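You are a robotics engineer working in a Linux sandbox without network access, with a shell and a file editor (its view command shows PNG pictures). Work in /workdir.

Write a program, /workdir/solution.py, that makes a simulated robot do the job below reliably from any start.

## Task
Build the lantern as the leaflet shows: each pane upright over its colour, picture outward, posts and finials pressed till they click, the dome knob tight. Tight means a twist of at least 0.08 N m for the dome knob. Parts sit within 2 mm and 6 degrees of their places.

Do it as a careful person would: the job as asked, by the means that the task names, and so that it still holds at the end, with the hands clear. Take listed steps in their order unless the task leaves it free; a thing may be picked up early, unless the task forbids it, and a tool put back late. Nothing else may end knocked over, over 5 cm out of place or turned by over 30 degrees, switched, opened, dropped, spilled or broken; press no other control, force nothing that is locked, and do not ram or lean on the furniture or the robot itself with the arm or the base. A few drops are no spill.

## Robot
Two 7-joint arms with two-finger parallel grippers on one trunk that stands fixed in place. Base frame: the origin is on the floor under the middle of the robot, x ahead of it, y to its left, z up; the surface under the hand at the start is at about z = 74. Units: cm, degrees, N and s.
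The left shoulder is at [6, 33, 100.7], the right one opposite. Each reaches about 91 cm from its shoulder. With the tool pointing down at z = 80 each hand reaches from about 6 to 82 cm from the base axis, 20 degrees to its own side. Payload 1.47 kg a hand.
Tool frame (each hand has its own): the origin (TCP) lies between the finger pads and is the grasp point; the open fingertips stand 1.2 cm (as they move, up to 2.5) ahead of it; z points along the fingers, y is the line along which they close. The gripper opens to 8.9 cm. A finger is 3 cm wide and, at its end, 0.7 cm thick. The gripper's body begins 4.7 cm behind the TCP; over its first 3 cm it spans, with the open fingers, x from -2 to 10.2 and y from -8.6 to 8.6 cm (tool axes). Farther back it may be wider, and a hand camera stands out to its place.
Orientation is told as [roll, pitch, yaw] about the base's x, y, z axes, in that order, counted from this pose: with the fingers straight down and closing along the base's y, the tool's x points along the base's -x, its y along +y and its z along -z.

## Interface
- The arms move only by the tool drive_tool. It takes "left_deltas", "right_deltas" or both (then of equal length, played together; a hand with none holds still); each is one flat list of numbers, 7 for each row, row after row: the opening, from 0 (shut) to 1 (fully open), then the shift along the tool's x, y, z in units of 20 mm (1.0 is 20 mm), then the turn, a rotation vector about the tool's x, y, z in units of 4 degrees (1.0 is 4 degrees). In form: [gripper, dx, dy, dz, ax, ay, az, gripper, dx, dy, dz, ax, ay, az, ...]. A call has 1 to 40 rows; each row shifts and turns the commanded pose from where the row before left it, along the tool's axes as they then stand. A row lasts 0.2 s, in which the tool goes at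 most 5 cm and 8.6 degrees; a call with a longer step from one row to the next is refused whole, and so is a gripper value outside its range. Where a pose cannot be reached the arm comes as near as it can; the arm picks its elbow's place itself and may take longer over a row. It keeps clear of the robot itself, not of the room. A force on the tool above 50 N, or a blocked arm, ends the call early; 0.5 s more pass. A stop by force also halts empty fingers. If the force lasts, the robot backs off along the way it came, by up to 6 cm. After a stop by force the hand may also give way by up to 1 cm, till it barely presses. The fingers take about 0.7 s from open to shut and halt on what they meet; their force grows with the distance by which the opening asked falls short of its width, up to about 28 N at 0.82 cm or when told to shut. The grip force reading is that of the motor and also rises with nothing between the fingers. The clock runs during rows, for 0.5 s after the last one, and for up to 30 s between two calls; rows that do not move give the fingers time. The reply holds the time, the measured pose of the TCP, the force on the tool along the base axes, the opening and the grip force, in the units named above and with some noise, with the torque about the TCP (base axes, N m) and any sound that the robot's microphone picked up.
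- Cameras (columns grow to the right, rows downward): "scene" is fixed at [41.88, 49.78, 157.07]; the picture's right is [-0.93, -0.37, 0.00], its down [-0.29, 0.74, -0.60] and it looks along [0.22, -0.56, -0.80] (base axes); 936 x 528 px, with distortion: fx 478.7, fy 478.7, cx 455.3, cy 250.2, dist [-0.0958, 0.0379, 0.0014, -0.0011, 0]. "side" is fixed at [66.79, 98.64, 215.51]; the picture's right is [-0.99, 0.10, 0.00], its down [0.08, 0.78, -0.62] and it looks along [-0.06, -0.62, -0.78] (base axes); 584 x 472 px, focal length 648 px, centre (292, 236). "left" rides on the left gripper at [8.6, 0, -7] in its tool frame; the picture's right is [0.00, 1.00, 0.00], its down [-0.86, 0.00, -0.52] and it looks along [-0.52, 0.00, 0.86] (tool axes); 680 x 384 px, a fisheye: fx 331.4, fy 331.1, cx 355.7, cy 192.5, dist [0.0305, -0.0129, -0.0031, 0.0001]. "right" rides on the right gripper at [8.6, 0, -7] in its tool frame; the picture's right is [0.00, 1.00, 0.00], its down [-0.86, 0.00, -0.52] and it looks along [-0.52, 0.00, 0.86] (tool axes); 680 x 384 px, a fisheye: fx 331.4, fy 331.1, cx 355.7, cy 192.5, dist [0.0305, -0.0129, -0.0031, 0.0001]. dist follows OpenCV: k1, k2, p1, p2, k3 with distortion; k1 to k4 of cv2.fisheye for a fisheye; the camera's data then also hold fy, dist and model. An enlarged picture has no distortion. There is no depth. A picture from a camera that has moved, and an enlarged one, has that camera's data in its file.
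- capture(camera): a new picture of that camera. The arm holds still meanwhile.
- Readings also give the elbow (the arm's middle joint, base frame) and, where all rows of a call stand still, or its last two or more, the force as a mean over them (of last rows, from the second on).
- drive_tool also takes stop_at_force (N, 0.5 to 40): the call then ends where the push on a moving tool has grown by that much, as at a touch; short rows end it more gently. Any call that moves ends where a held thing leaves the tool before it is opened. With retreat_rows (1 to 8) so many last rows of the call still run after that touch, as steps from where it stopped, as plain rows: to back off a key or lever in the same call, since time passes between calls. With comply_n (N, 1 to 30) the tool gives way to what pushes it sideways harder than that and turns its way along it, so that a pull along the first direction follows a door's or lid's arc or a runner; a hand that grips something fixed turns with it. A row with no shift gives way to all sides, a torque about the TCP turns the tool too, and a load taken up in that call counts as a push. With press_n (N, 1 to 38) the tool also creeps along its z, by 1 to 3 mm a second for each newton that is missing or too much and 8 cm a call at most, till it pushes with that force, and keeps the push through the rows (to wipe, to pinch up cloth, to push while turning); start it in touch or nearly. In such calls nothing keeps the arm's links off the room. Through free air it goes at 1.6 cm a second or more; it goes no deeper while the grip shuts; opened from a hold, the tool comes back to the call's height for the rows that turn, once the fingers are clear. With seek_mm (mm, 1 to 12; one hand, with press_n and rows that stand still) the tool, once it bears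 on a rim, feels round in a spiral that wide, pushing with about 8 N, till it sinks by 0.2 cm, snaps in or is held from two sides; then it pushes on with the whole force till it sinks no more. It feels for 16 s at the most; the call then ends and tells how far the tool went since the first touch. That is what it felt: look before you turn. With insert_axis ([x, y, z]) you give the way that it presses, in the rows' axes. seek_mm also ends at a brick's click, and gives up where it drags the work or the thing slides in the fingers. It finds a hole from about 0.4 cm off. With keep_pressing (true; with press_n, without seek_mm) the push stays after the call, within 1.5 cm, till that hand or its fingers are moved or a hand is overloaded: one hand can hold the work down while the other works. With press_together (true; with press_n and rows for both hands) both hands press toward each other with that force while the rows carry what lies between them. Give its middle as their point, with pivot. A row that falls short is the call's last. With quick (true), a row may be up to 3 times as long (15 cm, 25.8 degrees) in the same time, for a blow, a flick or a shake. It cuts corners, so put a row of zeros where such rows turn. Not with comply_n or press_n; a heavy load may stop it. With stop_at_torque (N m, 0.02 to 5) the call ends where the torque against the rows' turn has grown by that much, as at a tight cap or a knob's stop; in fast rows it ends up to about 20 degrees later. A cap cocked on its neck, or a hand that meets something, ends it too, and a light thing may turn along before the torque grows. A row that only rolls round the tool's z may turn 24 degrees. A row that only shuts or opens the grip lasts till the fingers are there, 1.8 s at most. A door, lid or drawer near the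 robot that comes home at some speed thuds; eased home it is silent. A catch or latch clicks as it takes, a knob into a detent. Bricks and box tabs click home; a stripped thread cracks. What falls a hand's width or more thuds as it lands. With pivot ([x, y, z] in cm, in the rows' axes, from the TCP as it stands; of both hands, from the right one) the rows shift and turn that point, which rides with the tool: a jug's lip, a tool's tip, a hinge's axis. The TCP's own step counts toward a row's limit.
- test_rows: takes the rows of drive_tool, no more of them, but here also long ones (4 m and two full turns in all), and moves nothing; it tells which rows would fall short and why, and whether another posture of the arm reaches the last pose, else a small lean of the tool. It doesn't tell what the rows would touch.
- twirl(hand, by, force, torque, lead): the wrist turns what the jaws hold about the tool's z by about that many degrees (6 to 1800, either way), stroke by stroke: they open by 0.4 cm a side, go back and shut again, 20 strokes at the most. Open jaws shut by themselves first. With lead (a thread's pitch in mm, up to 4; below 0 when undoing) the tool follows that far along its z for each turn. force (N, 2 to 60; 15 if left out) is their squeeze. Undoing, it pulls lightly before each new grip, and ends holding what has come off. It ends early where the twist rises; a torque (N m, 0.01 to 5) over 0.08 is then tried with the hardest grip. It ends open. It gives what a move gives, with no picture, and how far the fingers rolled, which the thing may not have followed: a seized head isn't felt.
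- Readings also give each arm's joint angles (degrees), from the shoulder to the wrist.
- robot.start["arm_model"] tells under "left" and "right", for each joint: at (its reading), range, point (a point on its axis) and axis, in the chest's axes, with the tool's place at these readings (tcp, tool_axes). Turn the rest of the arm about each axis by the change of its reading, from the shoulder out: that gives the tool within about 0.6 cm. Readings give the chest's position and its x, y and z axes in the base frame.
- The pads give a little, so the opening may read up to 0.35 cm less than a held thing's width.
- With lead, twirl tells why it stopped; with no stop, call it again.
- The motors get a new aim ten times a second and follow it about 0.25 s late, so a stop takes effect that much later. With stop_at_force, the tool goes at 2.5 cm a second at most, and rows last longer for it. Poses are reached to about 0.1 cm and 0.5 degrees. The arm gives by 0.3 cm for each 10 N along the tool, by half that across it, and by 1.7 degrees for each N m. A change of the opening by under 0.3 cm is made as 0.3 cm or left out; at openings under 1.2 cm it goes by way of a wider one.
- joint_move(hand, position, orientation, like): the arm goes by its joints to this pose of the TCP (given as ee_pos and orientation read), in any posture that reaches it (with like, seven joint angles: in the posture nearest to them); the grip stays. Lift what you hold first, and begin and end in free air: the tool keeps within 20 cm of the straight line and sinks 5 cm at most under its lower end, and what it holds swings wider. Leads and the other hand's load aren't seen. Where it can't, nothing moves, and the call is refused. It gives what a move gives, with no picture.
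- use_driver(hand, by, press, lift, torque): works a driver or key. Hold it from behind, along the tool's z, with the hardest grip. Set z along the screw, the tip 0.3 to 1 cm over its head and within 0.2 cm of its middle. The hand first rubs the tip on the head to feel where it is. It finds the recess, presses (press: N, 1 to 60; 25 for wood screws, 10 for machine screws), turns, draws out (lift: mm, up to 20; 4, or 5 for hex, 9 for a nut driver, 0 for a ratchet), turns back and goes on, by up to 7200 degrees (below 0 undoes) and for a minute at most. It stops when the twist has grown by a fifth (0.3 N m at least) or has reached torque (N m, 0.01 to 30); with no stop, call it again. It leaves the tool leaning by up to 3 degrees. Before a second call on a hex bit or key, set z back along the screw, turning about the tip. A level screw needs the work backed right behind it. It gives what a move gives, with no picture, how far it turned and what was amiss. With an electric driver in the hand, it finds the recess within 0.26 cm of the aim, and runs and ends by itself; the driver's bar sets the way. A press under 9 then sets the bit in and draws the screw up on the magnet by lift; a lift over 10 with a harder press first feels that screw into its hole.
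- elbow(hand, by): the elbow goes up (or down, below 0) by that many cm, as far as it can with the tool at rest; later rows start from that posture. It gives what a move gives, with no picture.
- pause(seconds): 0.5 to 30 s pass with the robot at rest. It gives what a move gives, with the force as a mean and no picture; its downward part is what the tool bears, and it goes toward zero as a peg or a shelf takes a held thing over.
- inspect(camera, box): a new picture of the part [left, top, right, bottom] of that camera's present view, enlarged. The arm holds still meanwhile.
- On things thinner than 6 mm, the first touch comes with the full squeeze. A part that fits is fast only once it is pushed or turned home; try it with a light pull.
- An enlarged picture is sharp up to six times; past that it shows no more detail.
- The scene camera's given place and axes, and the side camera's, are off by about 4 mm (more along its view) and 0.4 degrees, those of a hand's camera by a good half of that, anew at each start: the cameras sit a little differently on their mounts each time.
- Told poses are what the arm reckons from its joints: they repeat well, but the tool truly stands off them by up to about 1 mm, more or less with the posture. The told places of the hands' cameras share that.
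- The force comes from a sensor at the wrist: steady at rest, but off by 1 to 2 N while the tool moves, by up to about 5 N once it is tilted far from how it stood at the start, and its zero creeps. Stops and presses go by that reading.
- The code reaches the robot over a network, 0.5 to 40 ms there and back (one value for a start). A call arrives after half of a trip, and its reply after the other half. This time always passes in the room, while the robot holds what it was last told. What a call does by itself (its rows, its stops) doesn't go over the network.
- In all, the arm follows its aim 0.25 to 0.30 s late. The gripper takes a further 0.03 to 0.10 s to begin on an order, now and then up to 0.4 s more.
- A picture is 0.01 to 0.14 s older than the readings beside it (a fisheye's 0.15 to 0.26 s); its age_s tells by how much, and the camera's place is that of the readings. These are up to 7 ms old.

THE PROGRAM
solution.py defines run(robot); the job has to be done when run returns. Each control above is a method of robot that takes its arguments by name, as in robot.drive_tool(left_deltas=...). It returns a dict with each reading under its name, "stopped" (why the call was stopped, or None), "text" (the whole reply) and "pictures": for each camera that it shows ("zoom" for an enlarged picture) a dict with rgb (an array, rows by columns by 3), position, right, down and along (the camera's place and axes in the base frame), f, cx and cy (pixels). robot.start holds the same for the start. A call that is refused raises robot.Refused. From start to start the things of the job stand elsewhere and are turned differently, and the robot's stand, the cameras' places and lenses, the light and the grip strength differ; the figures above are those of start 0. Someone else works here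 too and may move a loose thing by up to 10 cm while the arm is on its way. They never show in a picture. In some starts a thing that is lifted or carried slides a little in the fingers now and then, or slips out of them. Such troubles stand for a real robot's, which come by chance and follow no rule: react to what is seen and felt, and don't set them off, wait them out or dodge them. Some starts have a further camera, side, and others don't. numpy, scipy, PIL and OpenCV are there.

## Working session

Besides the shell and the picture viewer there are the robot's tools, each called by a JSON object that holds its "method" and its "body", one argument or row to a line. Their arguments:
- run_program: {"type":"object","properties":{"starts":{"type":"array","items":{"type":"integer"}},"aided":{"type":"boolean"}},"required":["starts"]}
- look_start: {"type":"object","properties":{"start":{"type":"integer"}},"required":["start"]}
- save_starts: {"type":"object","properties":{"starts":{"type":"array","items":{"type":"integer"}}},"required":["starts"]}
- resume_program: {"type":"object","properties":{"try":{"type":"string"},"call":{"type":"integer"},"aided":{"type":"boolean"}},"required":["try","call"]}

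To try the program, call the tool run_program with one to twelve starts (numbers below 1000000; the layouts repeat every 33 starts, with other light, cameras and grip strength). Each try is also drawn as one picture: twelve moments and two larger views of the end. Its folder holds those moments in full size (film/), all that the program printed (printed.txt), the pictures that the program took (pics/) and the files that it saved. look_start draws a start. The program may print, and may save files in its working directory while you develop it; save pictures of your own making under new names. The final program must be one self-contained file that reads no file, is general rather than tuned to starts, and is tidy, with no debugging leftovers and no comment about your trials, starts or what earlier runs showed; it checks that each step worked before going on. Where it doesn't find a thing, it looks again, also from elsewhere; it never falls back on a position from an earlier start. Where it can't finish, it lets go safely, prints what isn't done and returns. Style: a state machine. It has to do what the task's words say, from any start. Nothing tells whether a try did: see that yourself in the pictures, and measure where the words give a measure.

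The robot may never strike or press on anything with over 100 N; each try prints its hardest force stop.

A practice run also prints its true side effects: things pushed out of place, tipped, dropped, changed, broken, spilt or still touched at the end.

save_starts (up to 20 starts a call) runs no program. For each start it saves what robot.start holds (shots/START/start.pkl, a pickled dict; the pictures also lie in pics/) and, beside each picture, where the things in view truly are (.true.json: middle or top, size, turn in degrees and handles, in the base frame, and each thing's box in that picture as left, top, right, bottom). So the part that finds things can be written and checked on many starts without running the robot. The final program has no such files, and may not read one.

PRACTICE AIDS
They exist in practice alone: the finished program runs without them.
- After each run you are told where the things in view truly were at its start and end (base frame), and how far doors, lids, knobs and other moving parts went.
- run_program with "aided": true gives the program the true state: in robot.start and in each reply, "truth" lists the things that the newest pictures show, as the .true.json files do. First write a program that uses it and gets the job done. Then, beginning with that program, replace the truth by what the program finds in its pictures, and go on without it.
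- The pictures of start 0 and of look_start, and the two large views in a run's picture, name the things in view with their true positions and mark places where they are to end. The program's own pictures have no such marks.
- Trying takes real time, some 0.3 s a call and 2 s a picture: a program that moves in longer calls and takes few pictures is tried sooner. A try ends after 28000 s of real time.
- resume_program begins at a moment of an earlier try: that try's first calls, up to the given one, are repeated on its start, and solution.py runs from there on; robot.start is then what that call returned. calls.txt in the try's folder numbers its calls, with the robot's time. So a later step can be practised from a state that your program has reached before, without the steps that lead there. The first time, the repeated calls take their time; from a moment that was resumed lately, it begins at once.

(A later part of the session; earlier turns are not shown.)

View /tmp/ends_039.png

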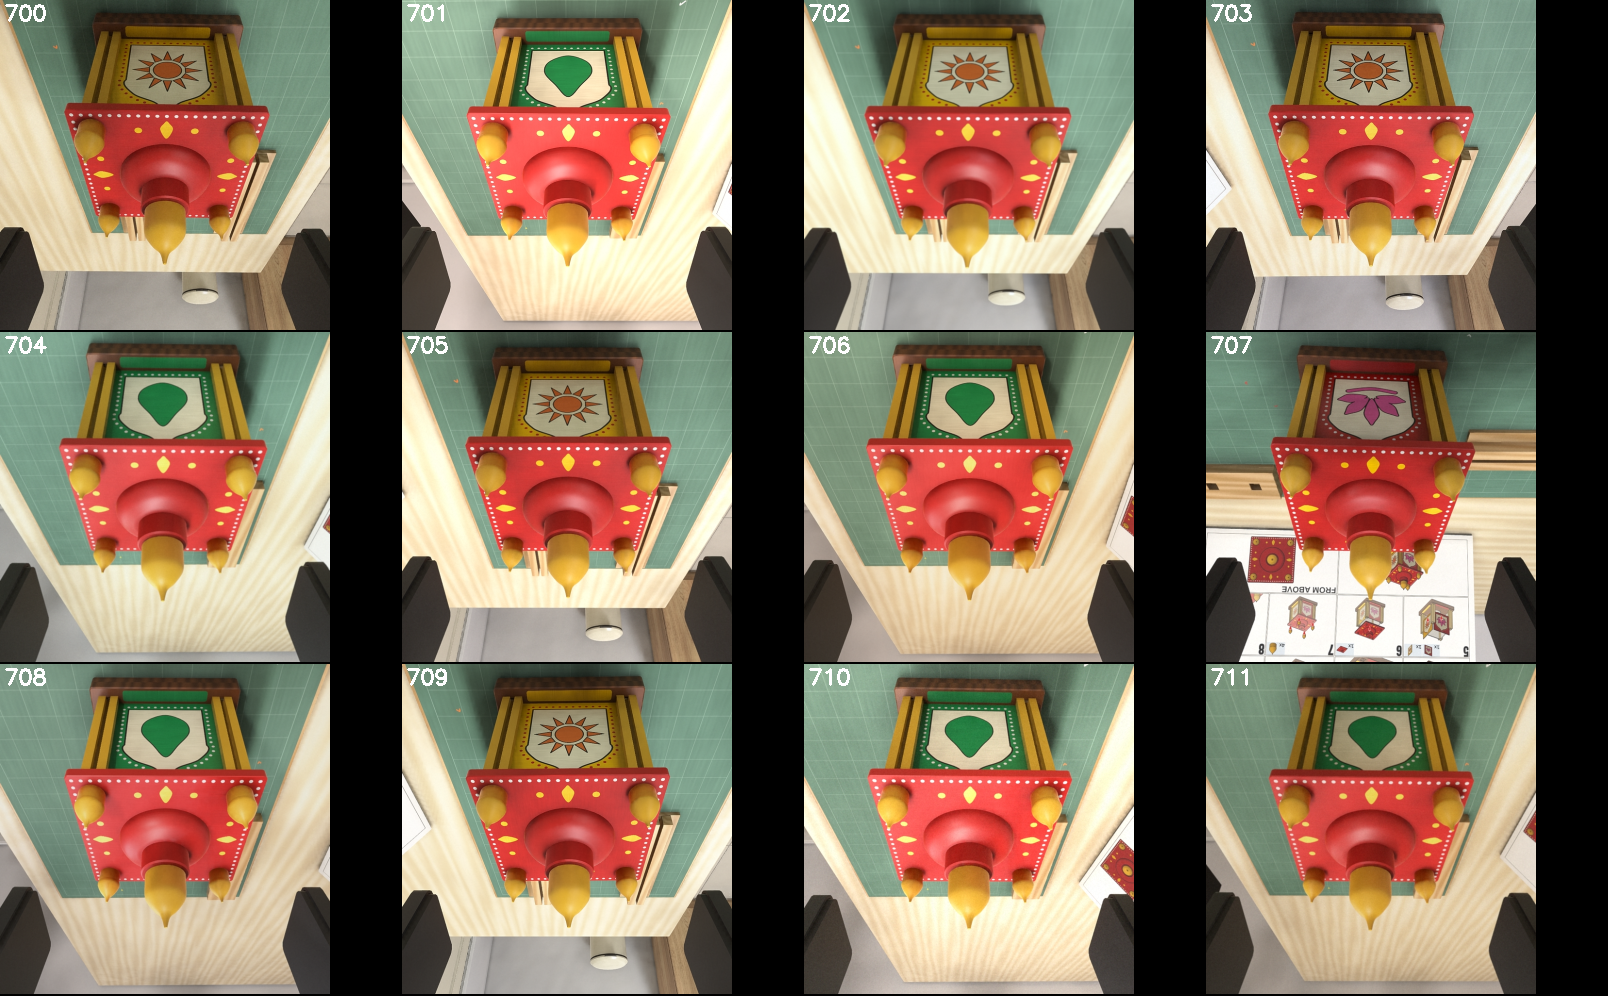

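View /tmp/late_700.png

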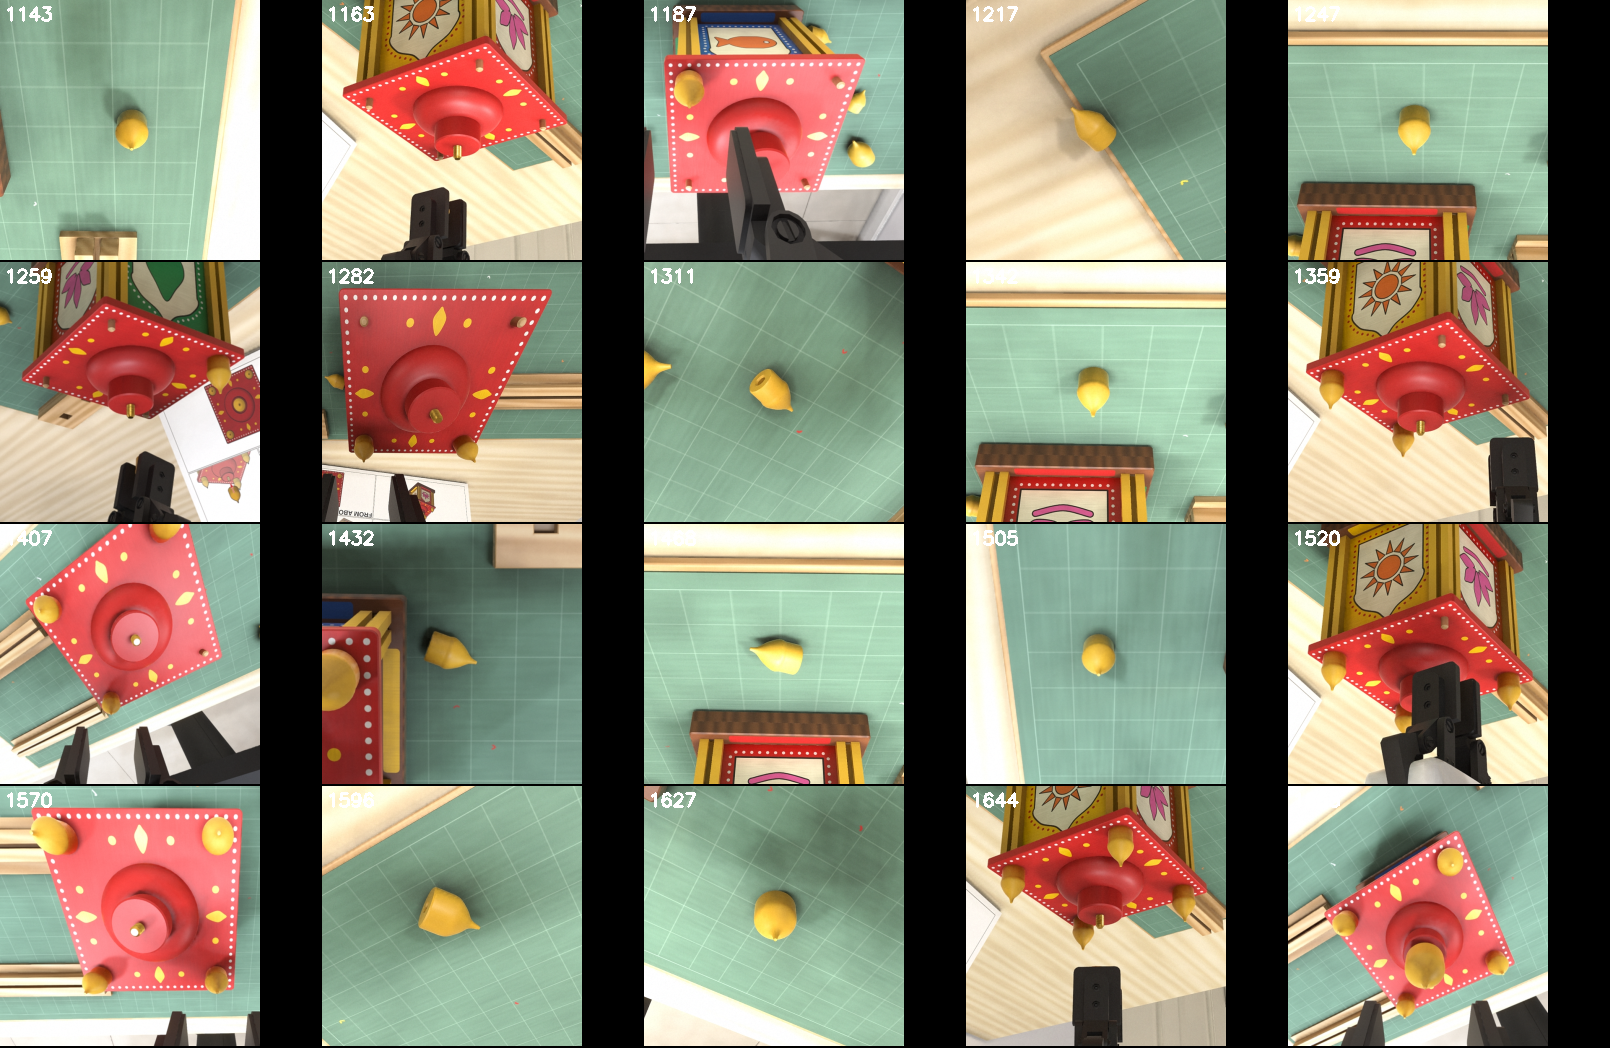

